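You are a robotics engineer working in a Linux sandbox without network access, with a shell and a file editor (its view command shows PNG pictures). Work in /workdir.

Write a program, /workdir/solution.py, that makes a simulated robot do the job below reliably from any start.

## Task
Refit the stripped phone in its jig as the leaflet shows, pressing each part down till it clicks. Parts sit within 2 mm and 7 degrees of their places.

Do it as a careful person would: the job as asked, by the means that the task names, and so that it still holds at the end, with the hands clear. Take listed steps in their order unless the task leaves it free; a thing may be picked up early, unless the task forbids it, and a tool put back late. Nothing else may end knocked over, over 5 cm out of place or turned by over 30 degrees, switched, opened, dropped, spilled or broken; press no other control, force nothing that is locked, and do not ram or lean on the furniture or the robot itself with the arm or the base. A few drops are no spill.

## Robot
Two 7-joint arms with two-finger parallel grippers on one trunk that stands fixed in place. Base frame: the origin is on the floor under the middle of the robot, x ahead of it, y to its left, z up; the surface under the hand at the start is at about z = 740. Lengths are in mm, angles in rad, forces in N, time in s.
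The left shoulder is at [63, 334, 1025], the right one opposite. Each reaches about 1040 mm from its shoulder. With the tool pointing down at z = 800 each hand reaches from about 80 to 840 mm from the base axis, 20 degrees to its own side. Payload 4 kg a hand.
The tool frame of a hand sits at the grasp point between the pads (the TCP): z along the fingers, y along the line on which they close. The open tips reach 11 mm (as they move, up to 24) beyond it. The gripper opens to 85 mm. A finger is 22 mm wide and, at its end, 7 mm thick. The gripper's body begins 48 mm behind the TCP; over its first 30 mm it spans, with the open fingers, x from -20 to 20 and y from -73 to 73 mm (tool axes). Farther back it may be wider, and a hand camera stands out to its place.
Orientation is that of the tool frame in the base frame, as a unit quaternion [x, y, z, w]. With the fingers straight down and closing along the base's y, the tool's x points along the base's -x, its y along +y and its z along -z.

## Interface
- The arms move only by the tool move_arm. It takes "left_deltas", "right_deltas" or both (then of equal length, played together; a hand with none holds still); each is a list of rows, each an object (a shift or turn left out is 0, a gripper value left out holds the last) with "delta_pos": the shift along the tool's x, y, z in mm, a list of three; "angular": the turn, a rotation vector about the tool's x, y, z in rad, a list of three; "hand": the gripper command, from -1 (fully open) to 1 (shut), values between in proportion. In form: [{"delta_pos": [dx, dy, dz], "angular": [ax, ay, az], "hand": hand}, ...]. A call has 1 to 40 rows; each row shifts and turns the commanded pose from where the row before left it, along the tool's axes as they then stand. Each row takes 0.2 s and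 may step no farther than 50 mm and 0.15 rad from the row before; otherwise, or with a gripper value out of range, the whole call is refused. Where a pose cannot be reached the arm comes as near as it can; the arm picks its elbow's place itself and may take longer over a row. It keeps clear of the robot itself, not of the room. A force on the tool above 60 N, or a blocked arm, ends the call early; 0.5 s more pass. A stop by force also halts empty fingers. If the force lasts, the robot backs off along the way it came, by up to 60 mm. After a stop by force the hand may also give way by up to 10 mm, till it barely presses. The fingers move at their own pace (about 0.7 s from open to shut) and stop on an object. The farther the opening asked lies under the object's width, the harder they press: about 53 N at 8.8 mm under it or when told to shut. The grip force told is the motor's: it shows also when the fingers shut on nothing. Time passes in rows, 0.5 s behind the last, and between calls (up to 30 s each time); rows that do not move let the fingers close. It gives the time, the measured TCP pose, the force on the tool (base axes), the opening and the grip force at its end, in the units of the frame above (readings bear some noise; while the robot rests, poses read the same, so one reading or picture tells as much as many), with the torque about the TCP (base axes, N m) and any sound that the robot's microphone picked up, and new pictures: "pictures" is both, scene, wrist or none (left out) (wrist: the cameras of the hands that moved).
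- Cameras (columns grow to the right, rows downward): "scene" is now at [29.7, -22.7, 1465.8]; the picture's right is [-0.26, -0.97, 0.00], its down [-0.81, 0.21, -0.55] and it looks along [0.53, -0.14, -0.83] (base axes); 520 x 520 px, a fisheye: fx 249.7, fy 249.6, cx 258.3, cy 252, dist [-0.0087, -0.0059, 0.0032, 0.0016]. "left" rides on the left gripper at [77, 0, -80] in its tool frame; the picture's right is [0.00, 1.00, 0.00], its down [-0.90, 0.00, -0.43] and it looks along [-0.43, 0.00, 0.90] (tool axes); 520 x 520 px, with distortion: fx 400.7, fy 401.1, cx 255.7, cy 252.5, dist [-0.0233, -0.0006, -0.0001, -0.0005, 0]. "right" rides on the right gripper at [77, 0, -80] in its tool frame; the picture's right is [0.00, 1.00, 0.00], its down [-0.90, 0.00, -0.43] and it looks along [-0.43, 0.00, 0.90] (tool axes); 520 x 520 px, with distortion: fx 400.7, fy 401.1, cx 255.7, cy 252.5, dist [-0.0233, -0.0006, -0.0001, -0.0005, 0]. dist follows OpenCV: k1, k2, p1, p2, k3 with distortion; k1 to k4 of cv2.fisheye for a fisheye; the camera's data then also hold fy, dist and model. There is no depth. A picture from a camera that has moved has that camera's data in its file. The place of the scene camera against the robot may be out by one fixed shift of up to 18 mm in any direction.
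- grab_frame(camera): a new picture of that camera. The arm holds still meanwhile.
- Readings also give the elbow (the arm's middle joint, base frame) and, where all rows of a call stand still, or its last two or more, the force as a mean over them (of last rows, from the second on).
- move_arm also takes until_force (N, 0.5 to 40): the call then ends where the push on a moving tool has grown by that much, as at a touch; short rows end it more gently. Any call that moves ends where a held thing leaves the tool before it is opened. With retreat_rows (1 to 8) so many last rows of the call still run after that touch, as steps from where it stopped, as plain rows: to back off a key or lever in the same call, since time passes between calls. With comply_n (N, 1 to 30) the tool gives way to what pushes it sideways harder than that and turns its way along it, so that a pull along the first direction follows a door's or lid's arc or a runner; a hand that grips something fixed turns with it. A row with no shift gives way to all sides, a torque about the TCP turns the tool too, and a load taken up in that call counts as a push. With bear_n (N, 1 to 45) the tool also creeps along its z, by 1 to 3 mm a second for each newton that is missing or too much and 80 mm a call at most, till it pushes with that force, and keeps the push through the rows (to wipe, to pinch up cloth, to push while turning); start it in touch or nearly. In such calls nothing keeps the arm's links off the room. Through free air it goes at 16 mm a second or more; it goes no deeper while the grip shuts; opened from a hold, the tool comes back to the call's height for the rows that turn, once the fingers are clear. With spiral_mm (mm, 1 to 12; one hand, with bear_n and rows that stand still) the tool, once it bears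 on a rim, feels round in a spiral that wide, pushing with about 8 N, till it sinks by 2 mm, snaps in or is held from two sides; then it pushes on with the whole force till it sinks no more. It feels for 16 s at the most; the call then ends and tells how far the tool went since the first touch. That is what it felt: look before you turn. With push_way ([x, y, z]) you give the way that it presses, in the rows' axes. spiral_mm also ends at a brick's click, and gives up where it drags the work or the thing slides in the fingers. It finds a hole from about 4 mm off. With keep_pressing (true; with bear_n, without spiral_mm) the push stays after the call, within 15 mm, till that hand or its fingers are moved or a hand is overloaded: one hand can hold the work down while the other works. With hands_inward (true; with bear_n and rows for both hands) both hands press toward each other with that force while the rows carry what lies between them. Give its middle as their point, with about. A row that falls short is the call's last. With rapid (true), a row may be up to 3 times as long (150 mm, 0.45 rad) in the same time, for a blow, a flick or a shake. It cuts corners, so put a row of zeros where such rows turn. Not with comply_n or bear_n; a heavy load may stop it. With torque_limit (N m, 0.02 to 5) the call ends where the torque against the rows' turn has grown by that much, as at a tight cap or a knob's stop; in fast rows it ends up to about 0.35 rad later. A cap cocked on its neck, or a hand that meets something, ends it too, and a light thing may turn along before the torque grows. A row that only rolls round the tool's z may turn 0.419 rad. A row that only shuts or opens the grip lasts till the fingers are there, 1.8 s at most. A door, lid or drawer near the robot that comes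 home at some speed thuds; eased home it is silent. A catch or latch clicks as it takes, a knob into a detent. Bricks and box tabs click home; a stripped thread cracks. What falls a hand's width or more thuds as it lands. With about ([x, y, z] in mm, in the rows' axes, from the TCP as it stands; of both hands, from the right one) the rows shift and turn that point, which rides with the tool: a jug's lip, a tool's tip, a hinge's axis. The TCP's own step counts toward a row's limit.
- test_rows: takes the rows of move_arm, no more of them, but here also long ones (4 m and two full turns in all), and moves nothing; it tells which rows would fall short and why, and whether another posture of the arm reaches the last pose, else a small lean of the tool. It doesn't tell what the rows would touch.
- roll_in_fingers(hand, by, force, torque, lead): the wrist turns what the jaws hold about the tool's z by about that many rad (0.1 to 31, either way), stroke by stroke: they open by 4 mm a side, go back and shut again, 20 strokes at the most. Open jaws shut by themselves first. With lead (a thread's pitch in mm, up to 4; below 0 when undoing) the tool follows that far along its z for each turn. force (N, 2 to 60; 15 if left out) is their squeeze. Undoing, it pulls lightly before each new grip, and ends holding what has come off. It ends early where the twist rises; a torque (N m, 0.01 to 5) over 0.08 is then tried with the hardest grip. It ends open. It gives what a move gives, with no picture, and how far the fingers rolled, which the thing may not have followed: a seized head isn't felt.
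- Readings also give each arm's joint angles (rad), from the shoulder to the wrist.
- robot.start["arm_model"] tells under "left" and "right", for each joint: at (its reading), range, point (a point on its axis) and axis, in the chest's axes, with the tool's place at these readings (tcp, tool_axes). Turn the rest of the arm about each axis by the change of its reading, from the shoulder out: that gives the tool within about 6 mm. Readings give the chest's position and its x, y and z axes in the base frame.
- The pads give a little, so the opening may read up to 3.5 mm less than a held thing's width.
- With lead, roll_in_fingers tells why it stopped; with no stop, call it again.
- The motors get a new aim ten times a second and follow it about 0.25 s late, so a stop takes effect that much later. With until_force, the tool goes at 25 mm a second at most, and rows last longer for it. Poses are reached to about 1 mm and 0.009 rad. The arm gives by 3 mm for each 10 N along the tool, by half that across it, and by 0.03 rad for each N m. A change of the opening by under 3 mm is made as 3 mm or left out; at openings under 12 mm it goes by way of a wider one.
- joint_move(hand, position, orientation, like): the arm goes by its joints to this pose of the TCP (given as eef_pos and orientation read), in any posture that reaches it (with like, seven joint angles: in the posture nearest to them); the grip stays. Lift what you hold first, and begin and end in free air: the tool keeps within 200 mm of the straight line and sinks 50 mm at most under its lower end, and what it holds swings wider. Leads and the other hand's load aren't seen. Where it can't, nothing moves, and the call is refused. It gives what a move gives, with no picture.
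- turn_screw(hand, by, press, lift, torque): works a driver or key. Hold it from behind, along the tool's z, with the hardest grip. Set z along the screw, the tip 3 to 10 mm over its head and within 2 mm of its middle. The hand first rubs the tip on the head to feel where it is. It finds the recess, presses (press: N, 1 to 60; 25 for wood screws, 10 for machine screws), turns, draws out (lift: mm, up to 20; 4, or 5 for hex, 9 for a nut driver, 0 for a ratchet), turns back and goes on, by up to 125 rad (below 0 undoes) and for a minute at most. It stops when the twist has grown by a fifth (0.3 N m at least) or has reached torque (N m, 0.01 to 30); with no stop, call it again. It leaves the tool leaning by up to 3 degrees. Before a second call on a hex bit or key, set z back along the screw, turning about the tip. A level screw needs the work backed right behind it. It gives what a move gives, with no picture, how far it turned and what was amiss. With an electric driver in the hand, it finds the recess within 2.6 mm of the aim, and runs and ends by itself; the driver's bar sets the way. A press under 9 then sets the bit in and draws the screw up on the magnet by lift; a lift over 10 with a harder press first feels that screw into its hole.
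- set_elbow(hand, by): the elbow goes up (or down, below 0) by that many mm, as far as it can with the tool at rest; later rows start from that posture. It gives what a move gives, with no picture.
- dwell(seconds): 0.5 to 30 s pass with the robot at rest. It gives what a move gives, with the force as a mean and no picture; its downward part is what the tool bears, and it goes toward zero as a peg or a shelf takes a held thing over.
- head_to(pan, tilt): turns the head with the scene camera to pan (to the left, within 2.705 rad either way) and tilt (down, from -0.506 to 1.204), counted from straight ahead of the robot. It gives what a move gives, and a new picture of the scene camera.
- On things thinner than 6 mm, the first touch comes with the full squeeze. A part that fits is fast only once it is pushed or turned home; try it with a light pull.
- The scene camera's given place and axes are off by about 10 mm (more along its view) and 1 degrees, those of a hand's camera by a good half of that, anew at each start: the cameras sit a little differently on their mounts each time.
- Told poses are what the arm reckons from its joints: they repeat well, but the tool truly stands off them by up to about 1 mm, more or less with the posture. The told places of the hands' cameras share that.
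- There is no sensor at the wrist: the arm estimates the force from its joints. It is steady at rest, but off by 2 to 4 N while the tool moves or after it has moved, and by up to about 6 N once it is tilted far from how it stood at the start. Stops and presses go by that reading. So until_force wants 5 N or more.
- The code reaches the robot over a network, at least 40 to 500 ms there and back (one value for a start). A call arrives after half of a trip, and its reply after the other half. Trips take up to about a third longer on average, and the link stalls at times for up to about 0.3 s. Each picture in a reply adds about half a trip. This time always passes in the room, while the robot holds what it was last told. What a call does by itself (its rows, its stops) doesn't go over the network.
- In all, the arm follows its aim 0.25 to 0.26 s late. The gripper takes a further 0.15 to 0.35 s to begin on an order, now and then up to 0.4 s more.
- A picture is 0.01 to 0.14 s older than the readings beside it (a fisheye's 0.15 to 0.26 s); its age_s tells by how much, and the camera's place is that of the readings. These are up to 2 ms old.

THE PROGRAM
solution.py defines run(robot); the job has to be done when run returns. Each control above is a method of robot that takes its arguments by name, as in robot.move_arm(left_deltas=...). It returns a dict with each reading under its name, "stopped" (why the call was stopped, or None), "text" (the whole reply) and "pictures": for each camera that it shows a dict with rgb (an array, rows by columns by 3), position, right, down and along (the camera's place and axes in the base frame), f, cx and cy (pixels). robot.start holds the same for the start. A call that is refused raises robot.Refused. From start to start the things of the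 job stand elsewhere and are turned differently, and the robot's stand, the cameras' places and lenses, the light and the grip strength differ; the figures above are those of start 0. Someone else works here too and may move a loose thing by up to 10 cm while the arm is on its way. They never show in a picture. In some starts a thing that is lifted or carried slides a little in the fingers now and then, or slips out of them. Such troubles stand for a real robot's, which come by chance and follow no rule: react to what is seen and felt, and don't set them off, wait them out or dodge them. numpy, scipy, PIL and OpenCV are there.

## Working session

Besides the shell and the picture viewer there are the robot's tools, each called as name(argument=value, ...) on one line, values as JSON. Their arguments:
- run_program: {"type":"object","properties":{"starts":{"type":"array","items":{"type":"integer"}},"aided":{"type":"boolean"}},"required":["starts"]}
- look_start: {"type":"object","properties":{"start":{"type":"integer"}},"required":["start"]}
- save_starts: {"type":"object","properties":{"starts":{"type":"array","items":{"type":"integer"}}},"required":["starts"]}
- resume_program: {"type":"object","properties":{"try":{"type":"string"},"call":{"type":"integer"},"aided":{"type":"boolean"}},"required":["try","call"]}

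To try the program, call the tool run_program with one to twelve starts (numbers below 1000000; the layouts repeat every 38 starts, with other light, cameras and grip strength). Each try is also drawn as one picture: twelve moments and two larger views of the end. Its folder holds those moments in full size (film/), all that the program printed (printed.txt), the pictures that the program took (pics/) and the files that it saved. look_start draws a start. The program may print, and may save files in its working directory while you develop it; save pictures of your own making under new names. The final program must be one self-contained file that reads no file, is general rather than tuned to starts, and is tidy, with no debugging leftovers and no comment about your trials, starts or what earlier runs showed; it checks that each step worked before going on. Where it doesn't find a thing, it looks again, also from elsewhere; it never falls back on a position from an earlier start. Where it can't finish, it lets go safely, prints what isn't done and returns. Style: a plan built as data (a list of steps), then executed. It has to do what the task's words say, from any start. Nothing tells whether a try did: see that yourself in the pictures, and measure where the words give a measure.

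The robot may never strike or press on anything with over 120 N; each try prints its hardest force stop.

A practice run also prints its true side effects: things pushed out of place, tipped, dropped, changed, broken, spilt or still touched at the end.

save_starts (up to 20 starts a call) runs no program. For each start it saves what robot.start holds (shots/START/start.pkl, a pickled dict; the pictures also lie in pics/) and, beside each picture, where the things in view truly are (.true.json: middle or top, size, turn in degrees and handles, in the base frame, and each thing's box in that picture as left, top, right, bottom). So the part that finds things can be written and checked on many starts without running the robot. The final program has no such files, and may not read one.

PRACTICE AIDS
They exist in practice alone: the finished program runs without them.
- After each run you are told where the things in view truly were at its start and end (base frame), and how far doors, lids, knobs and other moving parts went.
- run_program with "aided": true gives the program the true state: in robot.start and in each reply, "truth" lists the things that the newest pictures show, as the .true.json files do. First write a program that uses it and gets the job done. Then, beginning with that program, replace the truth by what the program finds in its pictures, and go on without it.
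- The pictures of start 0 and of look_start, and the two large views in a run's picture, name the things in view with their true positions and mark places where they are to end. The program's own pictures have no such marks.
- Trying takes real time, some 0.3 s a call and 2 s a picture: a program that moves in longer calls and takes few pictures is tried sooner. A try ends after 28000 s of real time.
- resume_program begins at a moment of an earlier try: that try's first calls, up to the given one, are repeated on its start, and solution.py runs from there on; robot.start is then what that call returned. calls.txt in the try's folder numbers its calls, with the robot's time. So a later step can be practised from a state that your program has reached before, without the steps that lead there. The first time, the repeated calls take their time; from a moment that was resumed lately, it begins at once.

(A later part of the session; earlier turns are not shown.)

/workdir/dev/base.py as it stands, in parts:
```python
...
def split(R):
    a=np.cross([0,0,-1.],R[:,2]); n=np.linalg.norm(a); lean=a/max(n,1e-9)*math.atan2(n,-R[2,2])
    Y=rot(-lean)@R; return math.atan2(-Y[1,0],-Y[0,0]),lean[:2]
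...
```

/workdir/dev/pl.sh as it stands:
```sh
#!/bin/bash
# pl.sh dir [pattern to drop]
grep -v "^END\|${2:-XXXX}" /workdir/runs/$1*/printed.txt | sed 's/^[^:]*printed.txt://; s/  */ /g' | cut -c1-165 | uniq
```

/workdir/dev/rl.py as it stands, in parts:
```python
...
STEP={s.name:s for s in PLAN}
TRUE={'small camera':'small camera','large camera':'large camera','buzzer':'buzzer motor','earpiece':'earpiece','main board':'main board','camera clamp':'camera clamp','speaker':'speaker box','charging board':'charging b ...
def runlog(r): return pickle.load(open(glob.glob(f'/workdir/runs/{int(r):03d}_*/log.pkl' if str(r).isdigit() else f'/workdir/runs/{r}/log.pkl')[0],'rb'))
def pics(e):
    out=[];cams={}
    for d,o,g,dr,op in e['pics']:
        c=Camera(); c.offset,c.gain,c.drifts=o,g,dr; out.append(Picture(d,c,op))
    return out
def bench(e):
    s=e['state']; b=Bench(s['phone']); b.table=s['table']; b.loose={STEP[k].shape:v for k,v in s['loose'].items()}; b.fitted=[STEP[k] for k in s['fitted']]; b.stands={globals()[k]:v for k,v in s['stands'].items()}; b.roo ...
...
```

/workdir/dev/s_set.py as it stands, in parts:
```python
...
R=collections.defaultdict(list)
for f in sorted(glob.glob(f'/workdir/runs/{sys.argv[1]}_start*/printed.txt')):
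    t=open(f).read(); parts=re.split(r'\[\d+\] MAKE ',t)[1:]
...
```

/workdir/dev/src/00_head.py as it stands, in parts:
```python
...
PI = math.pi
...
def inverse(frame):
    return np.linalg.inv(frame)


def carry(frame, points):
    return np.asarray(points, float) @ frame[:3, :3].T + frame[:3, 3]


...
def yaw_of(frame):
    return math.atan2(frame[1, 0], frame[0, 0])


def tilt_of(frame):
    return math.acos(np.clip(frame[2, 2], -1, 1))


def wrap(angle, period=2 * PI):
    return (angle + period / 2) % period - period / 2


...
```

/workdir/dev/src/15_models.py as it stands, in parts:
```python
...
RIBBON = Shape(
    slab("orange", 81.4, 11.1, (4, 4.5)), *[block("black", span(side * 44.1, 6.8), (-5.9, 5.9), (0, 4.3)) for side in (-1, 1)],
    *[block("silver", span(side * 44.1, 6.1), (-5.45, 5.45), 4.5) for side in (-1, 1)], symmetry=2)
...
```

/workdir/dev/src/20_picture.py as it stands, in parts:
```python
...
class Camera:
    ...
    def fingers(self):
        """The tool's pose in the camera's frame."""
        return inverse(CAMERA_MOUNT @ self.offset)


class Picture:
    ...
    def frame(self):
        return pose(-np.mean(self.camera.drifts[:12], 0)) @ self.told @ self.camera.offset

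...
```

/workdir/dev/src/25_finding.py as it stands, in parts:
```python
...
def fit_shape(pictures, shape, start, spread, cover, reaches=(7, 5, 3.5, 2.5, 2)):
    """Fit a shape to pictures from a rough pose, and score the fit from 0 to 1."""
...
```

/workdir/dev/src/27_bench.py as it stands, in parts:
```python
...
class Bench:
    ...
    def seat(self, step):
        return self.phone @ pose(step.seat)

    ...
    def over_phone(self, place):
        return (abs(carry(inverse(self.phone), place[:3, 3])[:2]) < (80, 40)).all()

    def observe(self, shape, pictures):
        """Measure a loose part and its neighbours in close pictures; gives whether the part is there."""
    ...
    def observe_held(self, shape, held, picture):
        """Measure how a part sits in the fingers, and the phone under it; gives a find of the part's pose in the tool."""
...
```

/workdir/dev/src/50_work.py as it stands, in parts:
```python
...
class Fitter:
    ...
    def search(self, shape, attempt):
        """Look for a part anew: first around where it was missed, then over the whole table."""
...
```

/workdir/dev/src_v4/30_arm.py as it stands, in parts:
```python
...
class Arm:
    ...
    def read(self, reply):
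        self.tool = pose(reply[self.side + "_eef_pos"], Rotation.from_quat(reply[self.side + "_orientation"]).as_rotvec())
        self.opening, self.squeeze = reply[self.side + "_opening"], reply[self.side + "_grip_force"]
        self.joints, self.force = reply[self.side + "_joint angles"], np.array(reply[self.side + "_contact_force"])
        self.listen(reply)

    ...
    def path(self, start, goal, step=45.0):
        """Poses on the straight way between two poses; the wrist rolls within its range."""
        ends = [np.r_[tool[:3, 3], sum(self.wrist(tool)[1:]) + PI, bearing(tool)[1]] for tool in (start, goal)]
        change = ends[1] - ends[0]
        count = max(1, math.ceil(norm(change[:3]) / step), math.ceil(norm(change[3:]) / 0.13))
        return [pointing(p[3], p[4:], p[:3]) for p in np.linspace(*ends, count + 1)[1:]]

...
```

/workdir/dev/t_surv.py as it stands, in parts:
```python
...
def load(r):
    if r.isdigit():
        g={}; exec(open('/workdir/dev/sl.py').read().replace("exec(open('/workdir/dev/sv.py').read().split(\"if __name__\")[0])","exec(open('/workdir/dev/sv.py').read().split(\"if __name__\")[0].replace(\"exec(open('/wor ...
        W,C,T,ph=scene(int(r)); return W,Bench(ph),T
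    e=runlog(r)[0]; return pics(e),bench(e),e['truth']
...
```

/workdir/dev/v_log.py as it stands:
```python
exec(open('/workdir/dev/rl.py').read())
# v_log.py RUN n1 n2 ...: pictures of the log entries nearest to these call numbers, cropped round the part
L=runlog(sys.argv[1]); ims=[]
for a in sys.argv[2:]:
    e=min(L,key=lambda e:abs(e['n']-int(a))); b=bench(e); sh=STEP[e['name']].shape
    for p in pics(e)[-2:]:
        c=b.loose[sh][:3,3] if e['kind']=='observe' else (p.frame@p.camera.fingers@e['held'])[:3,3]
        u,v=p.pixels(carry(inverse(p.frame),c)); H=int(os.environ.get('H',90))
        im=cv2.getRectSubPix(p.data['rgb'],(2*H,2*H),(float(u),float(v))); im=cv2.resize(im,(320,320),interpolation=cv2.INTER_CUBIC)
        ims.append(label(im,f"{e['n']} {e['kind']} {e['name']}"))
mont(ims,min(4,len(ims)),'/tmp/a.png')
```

```bash
cd /workdir; cat dev/t_truth.py; python3 dev/t_truth.py 037_start251 525 1000 'plug guard' 'ribbon link' 'main board' 'stripped phone' | cut -c1-230 | head -50; grep -n "^5[6-9][0-9]\|^60[0-9]" runs/037_start251/calls.txt | cut -c1-200 | sed -n '5,52p'
```

```text
exec(open('/workdir/dev/rl.py').read())
# t_truth.py RUN FROM TO name...: true poses through a log
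L=runlog(sys.argv[1]); a,b=int(sys.argv[2]),int(sys.argv[3])
for e in L:
    if a<=e['n']<=b:
        print(e['n'],e['kind'],' | '.join(f"{[round(v,1) for v in t['centre']]} {t['foot_top_z']} y{t['yaw']} t{t['tilt']}" for k,t in e['truth'].items() if any(k.startswith(s) for s in sys.argv[4:])))
525 observe [611.0, 41.0, 762.0] [760.0, 765.0] y-90.0 t0 | [509.0, 206.0, 743.0] [740.0, 745.0] y-115.0 t0 | [607.0, -14.0, 765.0] [763.0, 767.0] y-91.0 t0 | [626.0, -5.0, 762.0] [756.0, 769.0] y-90.0 t0
531 observe [611.0, 41.0, 762.0] [760.0, 765.0] y-90.0 t0 | [509.0, 206.0, 743.0] [740.0, 745.0] y-115.0 t0 | [607.0, -14.0, 765.0] [763.0, 767.0] y-91.0 t0 | [626.0, -5.0, 762.0] [756.0, 769.0] y-90.0 t0
550 observe [611.0, 41.0, 763.0] [760.0, 765.0] y-90.0 t0 | [509.0, 206.0, 743.0] [740.0, 745.0] y-115.0 t0 | [607.0, -15.0, 764.0] [761.0, 767.0] y-90.0 t0 | [626.0, -5.0, 762.0] [756.0, 769.0] y-90.0 t0
564 held [611.0, 41.0, 763.0] [760.0, 765.0] y-90.0 t0 | [606.0, 30.0, 776.0] [773.0, 779.0] y-90.0 t2 | [607.0, -15.0, 764.0] [761.0, 767.0] y-90.0 t0 | [626.0, -5.0, 762.0] [756.0, 769.0] y-90.0 t0
567 held [611.0, 40.0, 763.0] [760.0, 765.0] y-90.0 t0 | [607.0, 28.0, 766.0] [763.0, 768.0] y-90.0 t0 | [607.0, -15.0, 764.0] [761.0, 767.0] y-90.0 t0 | [626.0, -5.0, 762.0] [756.0, 769.0] y-90.0 t0
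599 observe [611.0, 40.0, 763.0] [760.0, 765.0] y-89.0 t0 | [607.0, 29.0, 766.0] [763.0, 768.0] y-95.0 t0 | [608.0, -15.0, 764.0] [762.0, 767.0] y-89.0 t1 | [626.0, -5.0, 762.0] [756.0, 769.0] y-90.0 t0
618 observe [611.0, 40.0, 763.0] [760.0, 765.0] y-89.0 t0 | [607.0, 29.0, 764.0] [762.0, 767.0] y-95.0 t0 | [608.0, -15.0, 764.0] [762.0, 767.0] y-89.0 t1 | [626.0, -5.0, 762.0] [756.0, 769.0] y-90.0 t0
629 held [610.0, 41.0, 775.0] [773.0, 778.0] y-84.0 t1 | [607.0, 29.0, 777.0] [774.0, 780.0] y-90.0 t1 | [612.0, -15.0, 777.0] [774.0, 780.0] y-84.0 t1 | [626.0, -5.0, 762.0] [756.0, 769.0] y-90.0 t0
632 held [609.0, 42.0, 765.0] [762.0, 767.0] y-83.0 t1 | [606.0, 30.0, 766.0] [763.0, 769.0] y-89.0 t1 | [612.0, -14.0, 765.0] [763.0, 768.0] y-83.0 t1 | [626.0, -5.0, 762.0] [756.0, 769.0] y-90.0 t0
641 observe [610.0, 41.0, 764.0] [762.0, 766.0] y-87.0 t0 | [607.0, 29.0, 766.0] [763.0, 768.0] y-93.0 t0 | [610.0, -15.0, 765.0] [762.0, 767.0] y-87.0 t0 | [626.0, -5.0, 762.0] [756.0, 769.0] y-90.0 t0
666 observe [611.0, 41.0, 764.0] [762.0, 766.0] y-87.0 t0 | [607.0, 29.0, 766.0] [763.0, 768.0] y-93.0 t0 | [610.0, -15.0, 765.0] [762.0, 767.0] y-87.0 t0 | [626.0, -5.0, 762.0] [756.0, 769.0] y-90.0 t0
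677 held [611.0, 40.0, 774.0] [772.0, 776.0] y-86.0 t0 | [607.0, 29.0, 776.0] [773.0, 778.0] y-92.0 t0 | [611.0, -15.0, 775.0] [773.0, 778.0] y-86.0 t0 | [626.0, -5.0, 762.0] [756.0, 769.0] y-90.0 t0
680 held [610.0, 40.0, 764.0] [762.0, 766.0] y-84.0 t0 | [607.0, 28.0, 766.0] [763.0, 768.0] y-90.0 t0 | [612.0, -16.0, 765.0] [763.0, 768.0] y-84.0 t0 | [626.0, -5.0, 762.0] [756.0, 769.0] y-90.0 t0
685 held [610.0, 40.0, 764.0] [762.0, 767.0] y-84.0 t1 | [607.0, 28.0, 766.0] [763.0, 769.0] y-90.0 t1 | [612.0, -15.0, 765.0] [762.0, 768.0] y-84.0 t0 | [626.0, -5.0, 762.0] [756.0, 769.0] y-90.0 t0
694 observe [610.0, 40.0, 764.0] [762.0, 766.0] y-86.0 t0 | [607.0, 29.0, 766.0] [763.0, 768.0] y-92.0 t0 | [611.0, -15.0, 765.0] [763.0, 768.0] y-86.0 t0 | [626.0, -5.0, 762.0] [756.0, 769.0] y-90.0 t0
719 observe [611.0, 40.0, 764.0] [761.0, 766.0] y-86.0 t0 | [607.0, 28.0, 766.0] [763.0, 768.0] y-92.0 t0 | [610.0, -16.0, 765.0] [763.0, 768.0] y-86.0 t0 | [626.0, -5.0, 762.0] [756.0, 769.0] y-90.0 t0
730 held [610.0, 41.0, 773.0] [771.0, 776.0] y-85.0 t0 | [607.0, 29.0, 775.0] [772.0, 778.0] y-91.0 t0 | [611.0, -15.0, 775.0] [772.0, 777.0] y-85.0 t0 | [626.0, -5.0, 762.0] [756.0, 769.0] y-90.0 t0
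735 held [610.0, 40.0, 764.0] [762.0, 766.0] y-85.0 t0 | [607.0, 28.0, 766.0] [763.0, 768.0] y-91.0 t0 | [611.0, -15.0, 765.0] [763.0, 768.0] y-86.0 t0 | [626.0, -5.0, 762.0] [756.0, 769.0] y-90.0 t0
744 observe [610.0, 40.0, 764.0] [762.0, 766.0] y-86.0 t0 | [607.0, 28.0, 766.0] [763.0, 768.0] y-92.0 t0 | [610.0, -15.0, 765.0] [762.0, 768.0] y-86.0 t0 | [626.0, -5.0, 762.0] [756.0, 769.0] y-90.0 t0
769 observe [610.0, 40.0, 764.0] [762.0, 766.0] y-86.0 t0 | [607.0, 29.0, 766.0] [763.0, 768.0] y-92.0 t0 | [610.0, -15.0, 765.0] [762.0, 768.0] y-86.0 t0 | [626.0, -5.0, 762.0] [756.0, 769.0] y-90.0 t0
780 held [610.0, 41.0, 773.0] [771.0, 775.0] y-85.0 t0 | [607.0, 29.0, 775.0] [772.0, 778.0] y-91.0 t0 | [611.0, -15.0, 774.0] [772.0, 777.0] y-85.0 t0 | [626.0, -5.0, 762.0] [756.0, 769.0] y-90.0 t0
783 held [610.0, 40.0, 764.0] [762.0, 766.0] y-85.0 t0 | [607.0, 28.0, 766.0] [763.0, 768.0] y-91.0 t1 | [611.0, -16.0, 765.0] [762.0, 768.0] y-85.0 t0 | [626.0, -5.0, 762.0] [756.0, 769.0] y-90.0 t0
788 held [610.0, 40.0, 764.0] [762.0, 766.0] y-85.0 t0 | [607.0, 28.0, 766.0] [763.0, 769.0] y-91.0 t1 | [611.0, -16.0, 765.0] [762.0, 768.0] y-85.0 t0 | [626.0, -5.0, 762.0] [756.0, 769.0] y-90.0 t0
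801 observe [611.0, 41.0, 764.0] [761.0, 766.0] y-87.0 t0 | [608.0, 29.0, 765.0] [763.0, 768.0] y-94.0 t0 | [609.0, -15.0, 765.0] [763.0, 767.0] y-88.0 t0 | [626.0, -5.0, 762.0] [756.0, 769.0] y-90.0 t0
824 observe [611.0, 40.0, 763.0] [760.0, 765.0] y-89.0 t0 | [607.0, 29.0, 764.0] [762.0, 767.0] y-95.0 t0 | [608.0, -15.0, 764.0] [762.0, 767.0] y-89.0 t1 | [626.0, -5.0, 762.0] [756.0, 769.0] y-90.0 t0
841 held [610.0, 42.0, 775.0] [773.0, 778.0] y-85.0 t1 | [607.0, 31.0, 777.0] [774.0, 780.0] y-91.0 t0 | [610.0, -13.0, 777.0] [774.0, 780.0] y-85.0 t1 | [626.0, -5.0, 762.0] [756.0, 769.0] y-90.0 t0
844 held [610.0, 41.0, 764.0] [762.0, 766.0] y-84.0 t0 | [608.0, 29.0, 766.0] [763.0, 769.0] y-89.0 t0 | [612.0, -15.0, 766.0] [763.0, 769.0] y-84.0 t0 | [626.0, -5.0, 762.0] [756.0, 769.0] y-90.0 t0
855 observe [610.0, 41.0, 764.0] [762.0, 766.0] y-85.0 t0 | [607.0, 29.0, 766.0] [763.0, 768.0] y-91.0 t0 | [611.0, -15.0, 765.0] [763.0, 768.0] y-85.0 t0 | [626.0, -5.0, 762.0] [756.0, 769.0] y-90.0 t0
880 observe [611.0, 41.0, 764.0] [762.0, 766.0] y-85.0 t0 | [608.0, 29.0, 766.0] [763.0, 768.0] y-91.0 t0 | [611.0, -15.0, 765.0] [763.0, 768.0] y-86.0 t0 | [626.0, -5.0, 762.0] [756.0, 769.0] y-90.0 t0
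893 held [610.0, 41.0, 774.0] [772.0, 777.0] y-85.0 t1 | [607.0, 29.0, 776.0] [773.0, 779.0] y-91.0 t1 | [611.0, -15.0, 775.0] [772.0, 778.0] y-85.0 t1 | [626.0, -5.0, 762.0] [756.0, 769.0] y-90.0 t0
896 held [610.0, 41.0, 764.0] [762.0, 766.0] y-84.0 t0 | [607.0, 29.0, 766.0] [763.0, 769.0] y-90.0 t0 | [612.0, -15.0, 765.0] [763.0, 768.0] y-84.0 t0 | [626.0, -5.0, 762.0] [756.0, 769.0] y-90.0 t0
907 observe [610.0, 41.0, 764.0] [761.0, 766.0] y-87.0 t0 | [607.0, 29.0, 766.0] [763.0, 768.0] y-93.0 t0 | [609.0, -15.0, 765.0] [762.0, 767.0] y-87.0 t0 | [626.0, -5.0, 762.0] [756.0, 769.0] y-90.0 t0
932 observe [611.0, 41.0, 762.0] [760.0, 765.0] y-89.0 t0 | [607.0, 29.0, 764.0] [762.0, 767.0] y-95.0 t0 | [608.0, -15.0, 766.0] [761.0, 770.0] y-89.0 t2 | [626.0, -5.0, 762.0] [756.0, 769.0] y-90.0 t0
945 held [609.0, 41.0, 775.0] [773.0, 778.0] y-84.0 t1 | [607.0, 29.0, 777.0] [774.0, 780.0] y-90.0 t0 | [611.0, -15.0, 778.0] [774.0, 782.0] y-84.0 t2 | [628.0, -3.0, 774.0] [767.0, 782.0] y-85.0 t1
950 held [610.0, 40.0, 766.0] [764.0, 768.0] y-84.0 t0 | [607.0, 28.0, 768.0] [765.0, 771.0] y-90.0 t0 | [611.0, -16.0, 769.0] [765.0, 773.0] y-84.0 t2 | [628.0, -4.0, 766.0] [760.0, 772.0] y-85.0 t0
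961 observe [610.0, 40.0, 766.0] [764.0, 768.0] y-84.0 t0 | [607.0, 28.0, 768.0] [765.0, 771.0] y-90.0 t0 | [611.0, -16.0, 769.0] [765.0, 773.0] y-84.0 t2 | [628.0, -4.0, 766.0] [760.0, 772.0] y-85.0 t0
986 observe [610.0, 40.0, 766.0] [764.0, 768.0] y-84.0 t0 | [607.0, 28.0, 768.0] [765.0, 771.0] y-90.0 t0 | [611.0, -16.0, 769.0] [765.0, 773.0] y-84.0 t2 | [629.0, -4.0, 766.0] [760.0, 772.0] y-85.0 t0
999 observe [610.0, 40.0, 766.0] [764.0, 768.0] y-84.0 t0 | [607.0, 28.0, 768.0] [765.0, 771.0] y-90.0 t0 | [612.0, -16.0, 769.0] [765.0, 773.0] y-84.0 t2 | [629.0, -4.0, 766.0] [760.0, 772.0] y-85.0 t0
564:564 1123.2 s grab_frame
565:565 1125.6 s move_arm
566:566 1127.9 s move_arm
567:567 1128.2 s grab_frame
568:568 1130.5 s move_arm
569:569 1132.0 s move_arm
570:570 1133.4 s move_arm
571:571 1134.9 s move_arm
572:572 1136.3 s move_arm
573:573 1138.4 s move_arm
574:574 1139.9 s move_arm
575:575 1141.2 s move_arm
576:576 1142.7 s move_arm
577:577 1146.6 s move_arm
578:578 1147.7 s joint_move
579:579 1149.3 s move_arm
580:580 1150.6 s move_arm
581:581 1154.5 s move_arm
582:582 1155.9 s move_arm
583:583 1157.4 s move_arm
584:584 1159.5 s move_arm
585:585 1161.8 s move_arm
586:586 1163.7 s move_arm
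587:587 1165.6 s move_arm
588:588 1166.8 s move_arm
589:589 1170.0 s move_arm
590:590 1172.5 s move_arm
591:591 1173.9 s move_arm
592:592 1178.5 s move_arm
593:593 1179.7 s joint_move
594:594 1181.4 s move_arm
595:595 1182.6 s move_arm
596:596 1186.5 s move_arm
597:597 1186.9 s grab_frame
598:598 1188.8 s move_arm
599:599 1189.1 s grab_frame
600:600 1197.7 s move_arm
601:601 1198.9 s joint_move
602:602 1200.5 s move_arm
603:603 1201.9 s move_arm
604:604 1205.8 s move_arm
605:605 1207.2 s move_arm
606:606 1209.0 s move_arm
607:607 1211.3 s move_arm
608:608 1213.5 s move_arm
609:609 1215.3 s move_arm
```

```bash
cd /workdir; H=70 python3 dev/v_log.py 037_start251 531 564 567 599 618 632 641 666
```

```text
(no output)
```

View /tmp/a.png

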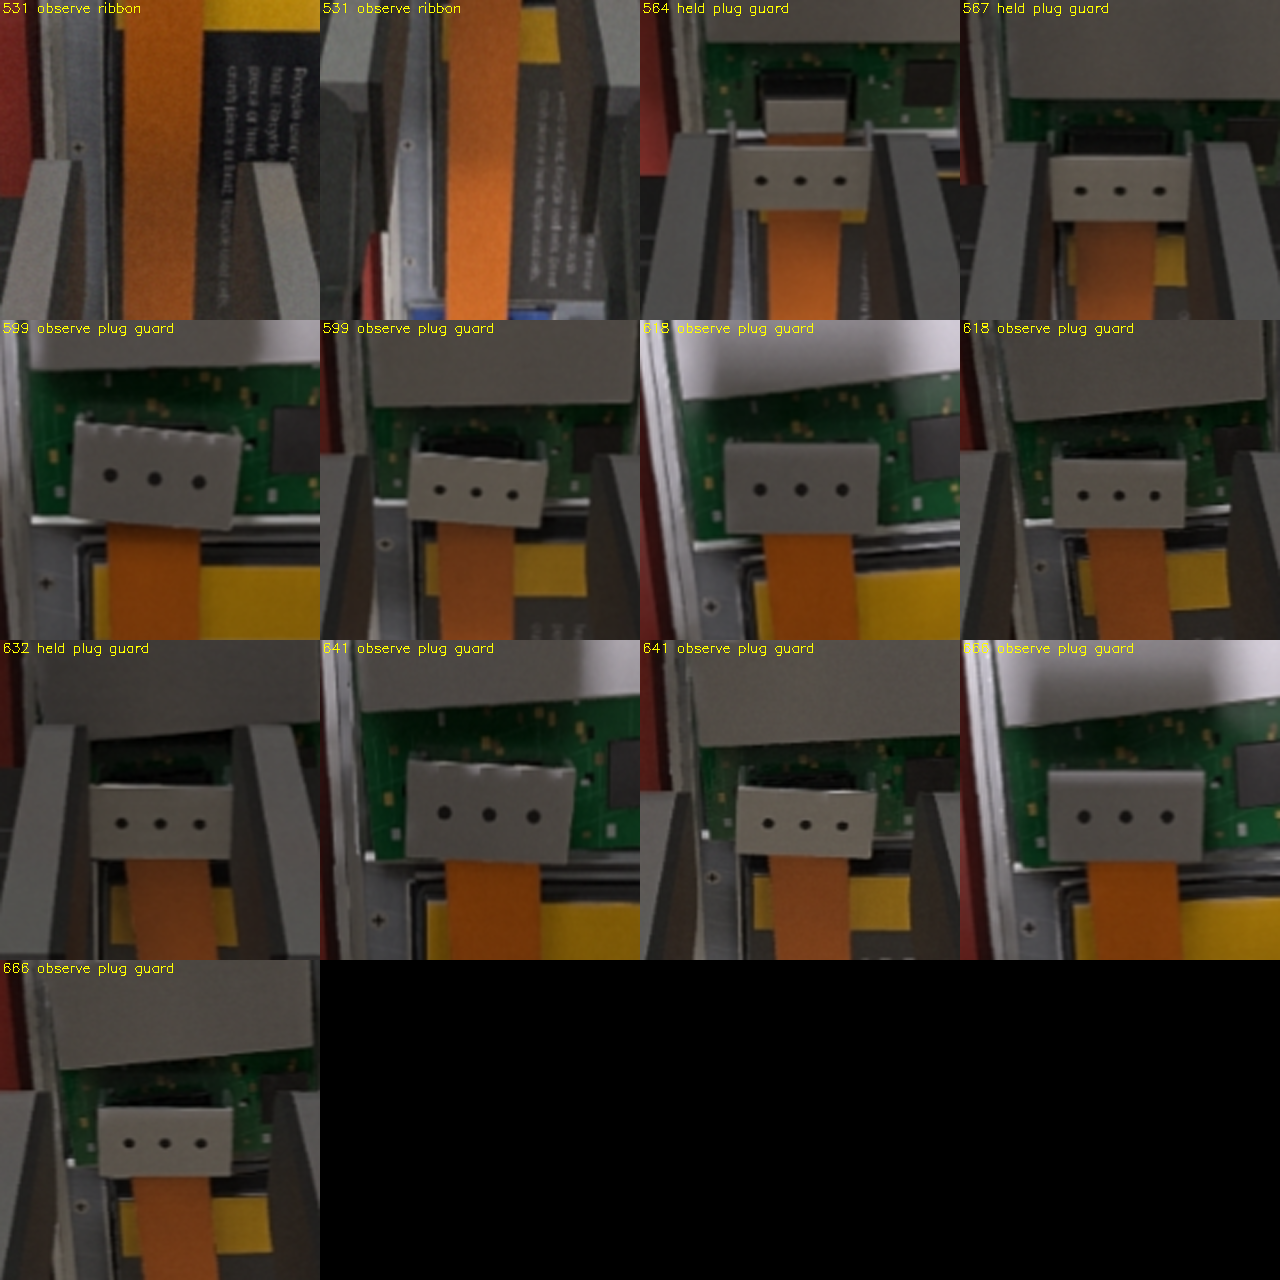

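```bash
cd /workdir; cat > dev/s_rib.py <<'P'
exec(open('/workdir/dev/rl.py').read())
import re
# s_rib.py RUN...: the ribbon's last measure before its press, the press, and the truth after it
for d in sorted(sum([glob.glob(f'/workdir/runs/{r}_*') for r in sys.argv[1:]],[])):
    T=open(d+'/printed.txt').read().split('\n')
    if 'ribbon: clicked home' not in T: continue
    i=T.index('ribbon: clicked home'); j=max(k for k in range(i) if 'MAKE ribbon press' in T[k]); k=max(k for k in range(j) if 'measure ribbon' in T[k])
    L=runlog(os.path.basename(d)); e=next((e for e in L if e.get('name')=='plug guard'),L[-1]); t=e['truth']
    f=lambda n:f"{t[n]['foot_top_z'][0]-760:.0f}-{t[n]['centre'][2]-760:.0f}-{t[n]['foot_top_z'][1]-760:.0f} t{t[n]['tilt']} y{t[n]['yaw']:.0f}"
    z=[float(x) for x in re.findall(r'z (7\d\d\.\d)',' '.join(T[j:i]))[:1]]+[float(x) for x in re.findall(r'(7\d\d\.\d*) *\] F',' '.join(T[j:i]))]
    print(d[-12:-9],d[-3:],re.search(r'rel\(.*\)',T[k]).group(0),'seats',sum('MAKE ribbon seat' in l for l in T),'sink %.1f'%(z[0]-z[-1]),len(z)-1,'| rib',f('ribbon link'),'| main',f('main board'),'| chg',f('charging board'),'| pops',[l.split(']')[0][1:]+('R' if T.index(l)<i else 'G') for l in T if 'pop' in l][:3])
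P
python3 dev/s_rib.py 036 037
```

```text
036 236 rel(-0.46,0.46,0.82 y-0.2 t0.0) seats 1 sink 1.5 2 | rib 2-4-6 t0 y-90 | main 0-2-5 t0 y-90 | chg 0-2-5 t0 y-92 | pops []
036 237 rel(-0.11,0.30,0.69 y0.5 t0.0) seats 1 sink 1.1 1 | rib 2-4-6 t0 y-90 | main 0-2-5 t0 y-90 | chg 0-2-5 t0 y-90 | pops []
036 238 rel(-0.23,0.06,0.66 y-0.0 t0.0) seats 1 sink 0.5 1 | rib 2-4-6 t0 y-90 | main 0-2-5 t0 y-90 | chg 0-2-5 t0 y-90 | pops []
036 239 rel(-0.30,-0.37,1.13 y-0.6 t0.0) seats 3 sink 0.5 1 | rib 2-4-6 t0 y-90 | main 0-2-5 t0 y-90 | chg 0-3-5 t0 y-88 | pops []
036 240 rel(-0.13,-0.17,1.42 y-0.2 t0.0) seats 1 sink 1.2 1 | rib 2-4-6 t0 y-90 | main 0-2-5 t0 y-90 | chg 0-2-5 t0 y-90 | pops []
036 246 rel(-0.24,0.37,0.59 y0.3 t0.0) seats 1 sink 1.7 1 | rib 2-4-6 t0 y-90 | main 0-2-5 t0 y-90 | chg 0-2-5 t0 y-90 | pops []
036 247 rel(-0.37,0.31,0.90 y-0.1 t0.0) seats 1 sink 1.7 1 | rib 2-4-6 t0 y-90 | main 0-2-5 t0 y-90 | chg 0-2-5 t0 y-90 | pops []
036 250 rel(0.24,0.73,0.48 y0.0 t0.0) seats 1 sink 1.9 2 | rib 2-4-6 t0 y-90 | main 0-2-5 t0 y-90 | chg 0-2-5 t0 y-89 | pops []
036 252 rel(-0.36,-0.28,0.78 y-0.1 t0.0) seats 2 sink 1.4 1 | rib 2-4-6 t0 y-90 | main 0-2-5 t0 y-90 | chg 0-2-5 t0 y-91 | pops []
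036 253 rel(-0.32,0.54,1.07 y0.2 t0.0) seats 1 sink 1.6 1 | rib 2-4-6 t0 y-90 | main 0-2-5 t0 y-90 | chg 0-2-5 t0 y-92 | pops []
036 255 rel(-0.11,-0.36,0.81 y-0.3 t0.0) seats 1 sink 0.5 1 | rib 2-4-6 t0 y-90 | main 0-2-5 t0 y-90 | chg 0-3-5 t0 y-90 | pops []
036 256 rel(-0.60,0.19,0.77 y-0.5 t0.0) seats 1 sink 0.5 1 | rib 2-4-6 t0 y-90 | main 0-2-5 t0 y-90 | chg 0-2-5 t0 y-91 | pops []
037 241 rel(-0.59,-0.01,1.18 y-0.3 t0.0) seats 1 sink 1.7 1 | rib 2-4-6 t0 y-90 | main 0-2-5 t0 y-90 | chg 0-2-5 t0 y-90 | pops []
037 243 rel(-0.28,-0.21,0.18 y-0.3 t0.0) seats 1 sink 0.4 1 | rib 1-4-6 t0 y-90 | main 0-2-5 t0 y-90 | chg 0-2-5 t0 y-90 | pops ['540R']
037 248 rel(-0.27,-0.76,0.63 y0.1 t0.0) seats 3 sink 1.3 1 | rib 1-4-6 t0 y-90 | main 0-3-5 t0 y-91 | chg 0-2-5 t0 y-89 | pops []
037 251 rel(0.01,-0.16,0.47 y-0.5 t0.0) seats 2 sink 1.3 1 | rib 1-4-7 t0 y-90 | main 0-3-5 t0 y-90 | chg 0-2-5 t0 y-91 | pops ['568G', '609G', '815G']
037 257 rel(-0.23,0.34,1.03 y-0.1 t0.0) seats 2 sink 1.6 1 | rib 2-4-6 t0 y-90 | main 0-2-5 t0 y-90 | chg 0-2-5 t0 y-90 | pops []
037 258 rel(-0.40,0.29,0.72 y-0.5 t0.0) seats 1 sink 1.5 1 | rib 2-4-6 t0 y-90 | main 0-2-5 t0 y-90 | chg 0-2-5 t0 y-90 | pops []
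037 259 rel(-0.28,-0.01,1.40 y0.0 t0.0) seats 1 sink 1.6 1 | rib 2-4-6 t0 y-90 | main 0-2-5 t0 y-90 | chg 0-2-5 t0 y-90 | pops []
037 260 rel(-0.10,-0.23,1.46 y0.6 t0.0) seats 3 sink 1.5 1 | rib 2-4-6 t0 y-90 | main 0-2-5 t0 y-90 | chg 0-2-5 t0 y-91 | pops ['456R']
037 261 rel(-0.20,-0.41,0.60 y-0.2 t0.0) seats 4 sink 1.8 1 | rib 2-4-6 t0 y90 | main 0-2-5 t0 y-90 | chg 0-3-5 t0 y-90 | pops ['439R']
037 263 rel(-0.28,-0.09,1.19 y-0.4 t0.0) seats 1 sink 0.4 1 | rib 2-4-6 t0 y-90 | main 0-2-5 t0 y-90 | chg 0-2-5 t0 y-89 | pops []
037 264 rel(-0.31,-0.02,1.19 y-0.5 t0.0) seats 1 sink 1.7 1 | rib 2-4-6 t0 y-90 | main 0-2-5 t0 y-90 | chg 0-2-5 t0 y-89 | pops []
037 265 rel(-0.23,-0.06,1.04 y-0.2 t0.0) seats 1 sink 0.6 1 | rib 2-4-6 t0 y-90 | main 0-2-5 t0 y-90 | chg 0-2-5 t0 y-91 | pops []
```

```bash
cd /workdir; for s in 243 260 261; do echo "=== $s"; dev/pl.sh 037_start$s 'choose' | awk '/battery: clicked/{f=1} /ribbon: clicked/{f=0} f' | cut -c1-140 | grep -B9 -A22 "pop" | head -40; done
```

```text
=== 243
battery: clicked home
[518] measure ribbon 0.76 (778.6,-392.5,749.9 y80.0 t0) true(779,-392,752 y-100 t0) 
[522] measure ribbon 0.69 (778.3,-393.1,750.8 y80.3 t0) true(779,-392,752 y-100 t0) 
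[522] MAKE ribbon seat
[529] grip 7.8 -> 12.0 37.0N z 778.0
[532] held 0.50 shift [0.17 0. 0.03] turn [-0. -0. 0.1] phone (725.8,-105.6,759.6 y-90.1 t0) true(707,-115,773 y-90 t0) misfit 0.53
[538] move_arm ['heard: snap'] 
[538] feel F6 True miss [-0.36 0.33 6.7 ] z 787.4
[539] held 0.50 shift [0.02 0. 0. ] turn [ 0. -0. -0.1] phone (725.7,-105.2,759.7 y-90.3 t0) true(707,-115,761 y-90 t0) misfit 0.52
[540] move_arm ['heard: pop'] None
[541] move_arm ['heard: snap'] None
[542] after true(707,-115,761 y-90 t0) (706.4,-115.2,761.1 y-89.9 t0)
[548] measure ribbon 0.83 (706.6,-115.3,761.2 y-90.4 t0) true(707,-115,761 y-90 t0) rel(-0.28,-0.21,0.18 y-0.3 t0.0)
[548] MAKE ribbon press
[554] feel F8 True miss [0.7 0.36 7.74] z 788.6
[555] bear F18 [ 707.3 -115.3 788.2] F [-2.8 -1.5 16.1]
[557] after true(707,-115,761 y-90 t0) 
=== 260
=== 261
```

```bash
cd /workdir; for s in 260 261; do echo "=== $s"; dev/pl.sh 037_start$s 'choose' | cut -c1-140 | grep -B12 -A16 "pop" | head -40; done; dev/pl.sh 037_start248 'choose' | awk '/battery: clicked/{f=1} /ribbon: clicked/{f=0} f' | cut -c1-140
```

```text
=== 260
[426] grip 49.6 -> 54.1 16.9N z 773.6
[429] held 0.71 shift [0.43 0.19 0. ] turn [ 0.5 0.4 -0. ] phone (674.9,-5.4,760.3 y-90.1 t0) true(674,-15,774 y-90 t0) misfit 0.80
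[435] feel F6 True miss [0.55 0.29 8.97] z 783.4
[436] held 0.68 shift [-0.12 0.03 0.01] turn [-0.3 -0.4 -0. ] phone (674.7,-5.9,760.3 y-90.0 t0) true(675,-14,761 y-90 t1) misfit 0.77
[439] after true(675,-14,761 y-90 t0) (675.5,-14.3,762.4 y-89.9 t0)
[445] measure battery 0.73 (674.3,-15.4,761.0 y-90.4 t0) true(675,-14,761 y-90 t0) rel(0.41,-0.20,0.93 y-0.4 t0.0)
[445] MAKE battery press
[452] feel F8 True miss [ 0.23 0.38 10.02] z 790.4
[453] bear F18 [674.7 -14.6 790.1] F [-2.9 -1.8 15.6]
[454] bear F24 [674.6 -14.5 789.9] F [-2.5 -2.3 21.9]
[455] move_arm ['heard: snap'] None
[455] bear F30 [674.5 -14.7 789.3] F [-3.6 -2.8 29.4]
[456] move_arm ['heard: pop'] None
[461] feel F8 True miss [ 0.32 -0.12 9.92] z 790.3
[462] bear F18 [674.7 -33.1 789.8] F [-2.5 -1.8 14.9]
[463] bear F24 [674.4 -33.2 789.2] F [-3.3 -2.5 23.2]
[464] move_arm ['heard: snap'] None
[464] bear F30 [673.9 -33.3 788.7] F [-3.4 -1. 28.3]
[466] after true(676,-14,760 y-90 t0) 
battery: clicked home
[472] measure ribbon 0.72 (692.9,-240.3,752.2 y93.9 t0) true(694,-240,752 y-86 t0) 
[472] MAKE ribbon seat
[481] grip 7.8 -> 12.1 19.6N z 778.5
[484] held 0.40 shift [0.34 0.44 0.03] turn [ 0.1 -0.1 -0.5] phone (675.3,-4.8,760.3 y-89.7 t0) true(656,-15,773 y-89 t0) misfit 0.86
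[486] feel F6 True miss [0.63 0.23 7.68] z 788.5
[487] held 0.36 shift [ 0.02 -0.39 0. ] turn [-0. 0.1 0.2] phone (675.0,-4.7,760.2 y-89.9 t0) true(657,-15,762 y-90 t1) misfit 0.64
[491] feel F6 True miss [ 0.35 -0.16 8.09] z 788.7
[492] held 0.37 shift [-0.06 -0.03 -0.01] turn [ 0. -0. -0.] phone (674.1,-5.1,760.3 y-90.3 t0) true(657,-15,762 y-90 t2) misfit 2.00
[494] feel F6 True miss [0.19 0.14 7.97] z 788.7
=== 261
[415] held 0.69 shift [-0.16 -0.15 0.01] turn [-0.1 0.4 -0.2] phone (676.4,-4.5,760.5 y-89.8 t0) true(676,-14,774 y-90 t1) misfit 0.78
[417] feel F6 True miss [0.08 0.16 8.49] z 783.3
[418] held 0.73 shift [-0.02 0.05 0.01] turn [ 0. -0.1 -0. ] phone (676.3,-4.4,760.5 y-89.8 t0) true(676,-14,761 y-90 t0) misfit 0.20
[421] after true(676,-14,761 y-90 t0) (676.5,-13.4,762.0 y-89.7 t0)
[427] measure battery 0.82 (676.1,-13.2,761.2 y-89.9 t0) true(676,-14,761 y-90 t0) rel(-0.34,-0.08,0.77 y-0.1 t0.0)
[427] MAKE battery press
[434] feel F8 True miss [ 0.32 -0.27 9.61] z 790.4
[435] bear F18 [676.6 -13.8 790.2] F [-2.6 -1.3 17.5]
[436] bear F24 [676.4 -13.8 790.1] F [-1.5 -1.8 22.9]
[437] bear F30 [676.4 -13.9 789.9] F [-3.2 -2.3 29. ]
[438] move_arm ['heard: snap'] None
[438] bear F35 [676.3 -14. 789.7] F [-0.8 -0.6 33.8]
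[439] move_arm ['heard: pop'] None
[444] feel F8 True miss [0.25 0.33 9.51] z 790.3
[445] bear F18 [676.3 -31.6 790. ] F [-1. 0.1 16.1]
[446] bear F24 [676.3 -31.4 789.5] F [-1.6 -1.6 22.5]
[447] move_arm ['heard: snap'] None
[447] bear F30 [675.9 -31.5 789. ] F [-2.5 -2.1 30. ]
[449] after true(676,-14,760 y-90 t0) 
battery: clicked home
[455] measure ribbon 0.77 (780.9,-273.0,751.8 y103.7 t0) true(780,-274,752 y-76 t0) 
[455] MAKE ribbon seat
[462] grip 7.8 -> 12.0 19.5N z 778.3
[463] move_arm [] stopped in row 4 (right hand): the held thing left the tool; the commanded pose is now the measured one
ribbon: the right arm: stopped in row 4 (right hand): the held thing left the tool; the commanded pose is now the measured one
[465] after true(781,-273,752 y-76 t0) (780.7,-273.1,754.7 y-76.3 t0)
[471] measure ribbon 0.74 (781.0,-272.2,752.0 y103.7 t0) true(781,-273,752 y-76 t0) 
[471] MAKE ribbon seat
[476] grip 7.8 -> 12.0 19.4N z 778.9
battery: clicked home
[438] measure ribbon 0.76 (605.3,-175.2,750.7 y80.9 t0) true(605,-175,752 y-99 t0) 
[438] MAKE ribbon seat
[443] grip 7.8 -> 12.1 18.2N z 777.4
[446] held 0.75 shift [-0.67 0.04 0.07] turn [0.1 0.3 0.2] phone (626.4,44.9,759.9 y-89.9 t0) true(606,35,773 y-90 t1) misfit 1.03
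[448] feel F6 True miss [-0.64 0.33 7.68] z 787.9
[449] held 0.83 shift [-0.06 -0.07 0.01] turn [ 0. 0.1 -0.1] phone (626.4,44.3,759.9 y-89.9 t0) true(607,35,763 y-90 t0) misfit 1.04
[453] feel F6 True miss [0.3 0.46 7.75] z 788.1
[454] held 0.78 shift [-0.12 0.76 0.01] turn [0.1 0. 0.9] phone (626.4,44.3,759.9 y-89.9 t0) true(607,35,763 y-91 t0) misfit 1.26
[458] feel F6 True miss [-0.39 0.57 7.66] z 788.0
[459] held 0.83 shift [-0.05 0.16 0. ] turn [0.1 0. 0.2] phone (626.4,44.3,760.0 y-90.0 t0) true(607,35,763 y-90 t0) misfit 0.57
[462] after true(606,35,763 y-90 t0) (606.9,34.9,762.2 y-90.1 t0)
[468] measure ribbon 0.75 (606.7,34.5,762.2 y-90.4 t0) true(606,35,763 y-90 t0) rel(-0.08,-0.77,0.66 y-0.4 t0.0)
[472] measure ribbon 0.75 (606.6,34.6,762.1 y-90.3 t0) true(606,35,763 y-90 t0) rel(-0.18,-0.75,0.69 y-0.4 t0.0)
[472] MAKE ribbon seat
[476] feel F6 True miss [0.4 0.81 9.45] z 787.7
[480] grip 7.8 -> 12.1 17.3N z 788.9
[483] held 0.77 shift [-0.01 -0.09 0. ] turn [ 0. 0.2 -0.1] phone (626.5,44.2,760.0 y-89.9 t0) true(607,35,774 y-90 t0) misfit 0.62
[485] feel F6 True miss [0.28 0.29 7.4 ] z 788.4
[486] held 0.79 shift [-0.22 0.71 0.02] turn [0.1 0.3 0.9] phone (626.5,44.1,759.8 y-89.9 t0) true(607,35,762 y-91 t1) misfit 1.75
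[490] feel F6 True miss [-0.23 0.95 7.46] z 788.4
[491] held 0.82 shift [-0.12 0.65 0.01] turn [0.1 0.1 0.8] phone (626.1,44.4,760.0 y-90.0 t0) true(607,35,762 y-91 t2) misfit 0.84
[497] feel F6 True miss [-0.32 0.45 7.32] z 788.5
[498] held 0.79 shift [-0.1 0.01 0.01] turn [0.1 0. 0. ] phone (626.1,44.1,759.9 y-90.0 t0) true(607,35,762 y-90 t2) misfit 0.89
[502] feel F6 True miss [-0.16 0.79 7.24] z 788.4
[503] held 0.78 shift [-0.05 -0.01 0. ] turn [ 0.1 -0. 0. ] phone (626.1,44.0,759.9 y-89.9 t0) true(607,35,762 y-90 t2) misfit 0.94
[506] after true(606,35,763 y-91 t0) (607.1,34.9,761.8 y-89.9 t0)
[514] measure ribbon 0.77 (606.3,34.3,762.3 y-90.7 t0) true(606,35,763 y-91 t0) rel(-0.21,-0.99,0.67 y-0.8 t0.0)
[514] MAKE ribbon seat
[520] feel F6 True miss [ 0.56 -0.18 9.14] z 787.6
[524] grip 7.8 -> 12.1 18.6N z 788.9
[527] held 0.77 shift [-0.56 -0.32 0.06] turn [ 0. 0.2 -0.3] phone (626.1,44.1,759.9 y-89.9 t0) true(608,34,774 y-89 t0) misfit 0.86
[531] feel F6 True miss [0.26 0.69 7.61] z 788.7
[532] held 0.83 shift [-0.14 0.47 0.01] turn [0.2 0.1 0.6] phone (626.4,44.3,759.8 y-89.9 t0) true(607,35,762 y-90 t1) misfit 0.68
[540] feel F6 True miss [-0.11 0.58 7.57] z 788.7
[541] held 0.83 shift [-0.04 0.25 0. ] turn [0.1 0. 0.3] phone (626.4,44.4,759.8 y-89.9 t0) true(607,35,762 y-90 t1) misfit 0.88
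[549] feel F6 True miss [0.03 0.35 7.64] z 788.7
[550] held 0.83 shift [-0.09 0.5 0.01] turn [0.1 0. 0.6] phone (626.3,44.3,759.8 y-89.9 t0) true(607,35,762 y-91 t1) misfit 0.93
[554] feel F6 True miss [-0.51 0.51 7.48] z 788.6
[555] held 0.80 shift [-0.03 0.05 -0. ] turn [0. 0. 0.] phone (626.3,44.3,760.0 y-89.9 t0) true(607,35,762 y-90 t1) misfit 0.67
[558] after true(606,35,763 y-90 t0) (606.9,34.8,761.9 y-89.6 t0)
[566] measure ribbon 0.77 (606.5,34.6,762.0 y-89.8 t0) true(606,35,763 y-90 t0) rel(-0.27,-0.76,0.63 y0.1 t0.0)
[566] MAKE ribbon press
[574] feel F8 True miss [ 0.75 0.69 10.02] z 791.2
[575] move_arm ['heard: snap'] None
[575] bear F18 [607.9 34.7 789.9] F [-1.9 -1.5 13.8]
[577] after true(606,35,761 y-90 t0) 
```

```bash
cd /workdir; cat > /tmp/t4.py <<'P'
exec(open('/workdir/dev/rl.py').read())
from multiprocessing import Pool
st=STEP['ribbon']
def ends(b,p):
    o=inverse(b.seat(st))@p; y=wrap(yaw_of(o),PI); return np.array([o[0,3],o[1,3]-44*y,o[1,3]+44*y,o[2,3]])
def sockets(b,P_,cover):
    out=[]
    for n,c in (('main board',(11.3,-4,1)),('charging board',(-5.8,0,1))):
        s=STEP[n]; f=fit_shape(P_,s.shape,b.seat(s),[.5,.5,.01,1e-5,1e-5,.02],cover,(3,2,1.5,1.5)); q=inverse(b.seat(s))@f.place; out+=[*(carry(q,c)-c)[:2],f.score]
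    return np.array(out)
def work(d):
    L=runlog(os.path.basename(d)); out=[]
    for e in L:
        if e.get('name') not in('ribbon','battery'): continue
        b=bench(e); P_=pics(e); sh=STEP[e['name']].shape
        if e['kind']=='held':
            f=b.observe_held(sh,e['held'],P_[0]); pl=P_[0].frame@P_[0].camera.fingers@f.place; cover=b.cover+[(sh,pl)]
        elif b.over_phone(b.loose[sh]):
            if not b.observe(sh,P_): continue
            pl=b.loose[sh]; cover=b.cover
        else: continue
        out.append((d[-3:],e['n'],e['kind'],e['name'],ends(b,pl) if sh is RIBBON else None,sockets(b,P_,cover),math.degrees(tilt_of(pl))))
    return out
if __name__=='__main__':
    cv2.setNumThreads(1)
    A=sum(Pool(2).map(work,sorted(glob.glob('/workdir/runs/036_*')+glob.glob('/workdir/runs/037_*')),1),[]); pickle.dump(A,open('/tmp/rib.pkl','wb'))
P
time python3 /tmp/t4.py; cat > /tmp/t5.py <<'P'
import pickle,numpy as np,itertools
np.set_printoptions(precision=2,suppress=True,linewidth=200)
A=pickle.load(open('/tmp/rib.pkl','rb')); T=[];D=[]
for s,g in itertools.groupby(A,key=lambda a:a[0]):
    g=list(g); r=[a for a in g if a[3]=='ribbon']
    for a,b in zip(r,r[1:]):
        if a[2]=='held' and b[2]=='observe' and a[4][3]<4: D.append(b[4]-a[4])
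    T+=[a[4] for a in r if a[2]=='held' and a[4][3]<4]
    S=np.array([a[5] for a in g]); o=S[[a[2]=='observe' for a in g]]
    m=[S[S[:,k+2]>.4][:,k:k+2] for k in (0,3)]
    print(s,'main',np.median(m[0],0),m[0].std(0),len(m[0]),'chg',np.median(m[1],0) if len(m[1]) else None,m[1].std(0) if len(m[1]) else None,len(m[1]),'last',r[-1][4])
print('touch u,near,far,z',np.mean(T,0),np.std(T,0),len(T)); print('release',np.mean(D,0),np.std(D,0),len(D))
P
python3 /tmp/t5.py
```

```text
236 main [0.14 0.14] [0.11 0.05] 5 chg [-0.1   0.04] [0.05 0.04] 4 last [-0.46  0.62  0.3   0.82]
237 main [0.26 0.12] [0.13 0.06] 5 chg [-0.31  0.05] [0.22 0.08] 3 last [-0.11 -0.11  0.7   0.69]
238 main [0.22 0.07] [0.1  0.03] 4 chg [-0.27  0.12] [0.09 0.16] 4 last [-0.23  0.08  0.05  0.66]
239 main [0.1  0.05] [0.06 0.13] 17 chg [-0.55 -0.02] [0.08 0.07] 6 last [-0.3   0.1  -0.84  1.13]
240 main [0.03 0.1 ] [0.03 0.12] 6 chg [-0.48  0.1 ] [0.24 0.2 ] 4 last [-0.13 -0.04 -0.3   1.42]
246 main [0.18 0.11] [0.09 0.09] 5 chg [-0.27  0.13] [0.24 0.2 ] 4 last [-0.24  0.13  0.61  0.59]
247 main [0.09 0.11] [0.04 0.06] 6 chg [-0.36  0.03] [0.43 0.04] 4 last [-0.37  0.42  0.2   0.9 ]
250 main [0.23 0.2 ] [0.1  0.15] 7 chg [-0.45 -0.07] [0.   0.09] 3 last [0.24 0.72 0.73 0.48]
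252 main [0.08 0.07] [0.05 0.1 ] 12 chg [-0.51  0.17] [0.45 0.08] 6 last [-0.36 -0.21 -0.35  0.78]
253 main [0.13 0.23] [0.17 0.07] 7 chg [-0.22 -0.12] [0.24 0.07] 4 last [-0.32  0.41  0.67  1.07]
255 main [ 0.12 -0.01] [0.03 0.08] 6 chg [-0.35  0.15] [0.15 0.08] 3 last [-0.11 -0.11 -0.62  0.81]
256 main [0.08 0.05] [0.07 0.03] 4 chg [-0.39  0.15] [0.03 0.06] 4 last [-0.6   0.61 -0.22  0.77]
241 main [0.08 0.14] [0.06 0.07] 5 chg [-0.55  0.08] [0.15 0.07] 4 last [-0.59  0.23 -0.25  1.18]
243 main [0.08 0.09] [0.07 0.08] 6 chg [-0.21  0.04] [0.11 0.06] 3 last [-0.28  0.03 -0.45  0.18]
248 main [ 0.09 -0.05] [0.09 0.06] 7 chg [-0.29  0.01] [0.1  0.06] 5 last [-0.27 -0.84 -0.68  0.63]
251 main [0.14 0.03] [0.1  0.09] 9 chg [-0.46  0.13] [0.2  0.11] 7 last [ 0.01  0.23 -0.56  0.47]
257 main [0.16 0.1 ] [0.06 0.08] 11 chg [-0.5   0.12] [0.21 0.1 ] 5 last [-0.23  0.41  0.27  1.03]
258 main [0.12 0.16] [0.08 0.09] 10 chg [-0.39  0.07] [0.24 0.08] 4 last [-0.4   0.67 -0.09  0.72]
259 main [0.01 0.1 ] [0.03 0.06] 7 chg [0.04 0.05] [0.1  0.04] 4 last [-0.28 -0.03  0.02  1.4 ]
260 main [0.07 0.04] [0.07 0.09] 20 chg [-0.13  0.17] [0.15 0.09] 6 last [-0.1  -0.68  0.22  1.46]
261 main [ 0.08 -0.01] [0.05 0.05] 16 chg [-0.46  0.13] [0.23 0.12] 8 last [-0.2  -0.27 -0.54  0.6 ]
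263 main [ 0.06 -0.01] [0.09 0.07] 6 chg [-0.37  0.02] [0.12 0.02] 3 last [-0.28  0.2  -0.38  1.19]
264 main [0.15 0.09] [0.05 0.09] 7 chg [-0.44  0.08] [0.26 0.14] 4 last [-0.31  0.36 -0.4   1.19]
265 main [0.08 0.12] [0.08 0.07] 8 chg [-0.43  0.14] [0.29 0.08] 3 last [-0.23  0.13 -0.25  1.04]
touch u,near,far,z [-0.05  0.14 -0.06  0.66] [0.28 0.45 0.51 0.47] 75
release [-0.16 -0.08 -0.39  0.19] [0.31 0.22 0.67 0.47] 35
real	3m6.598s
user	6m5.035s
sys	0m0.927s
```

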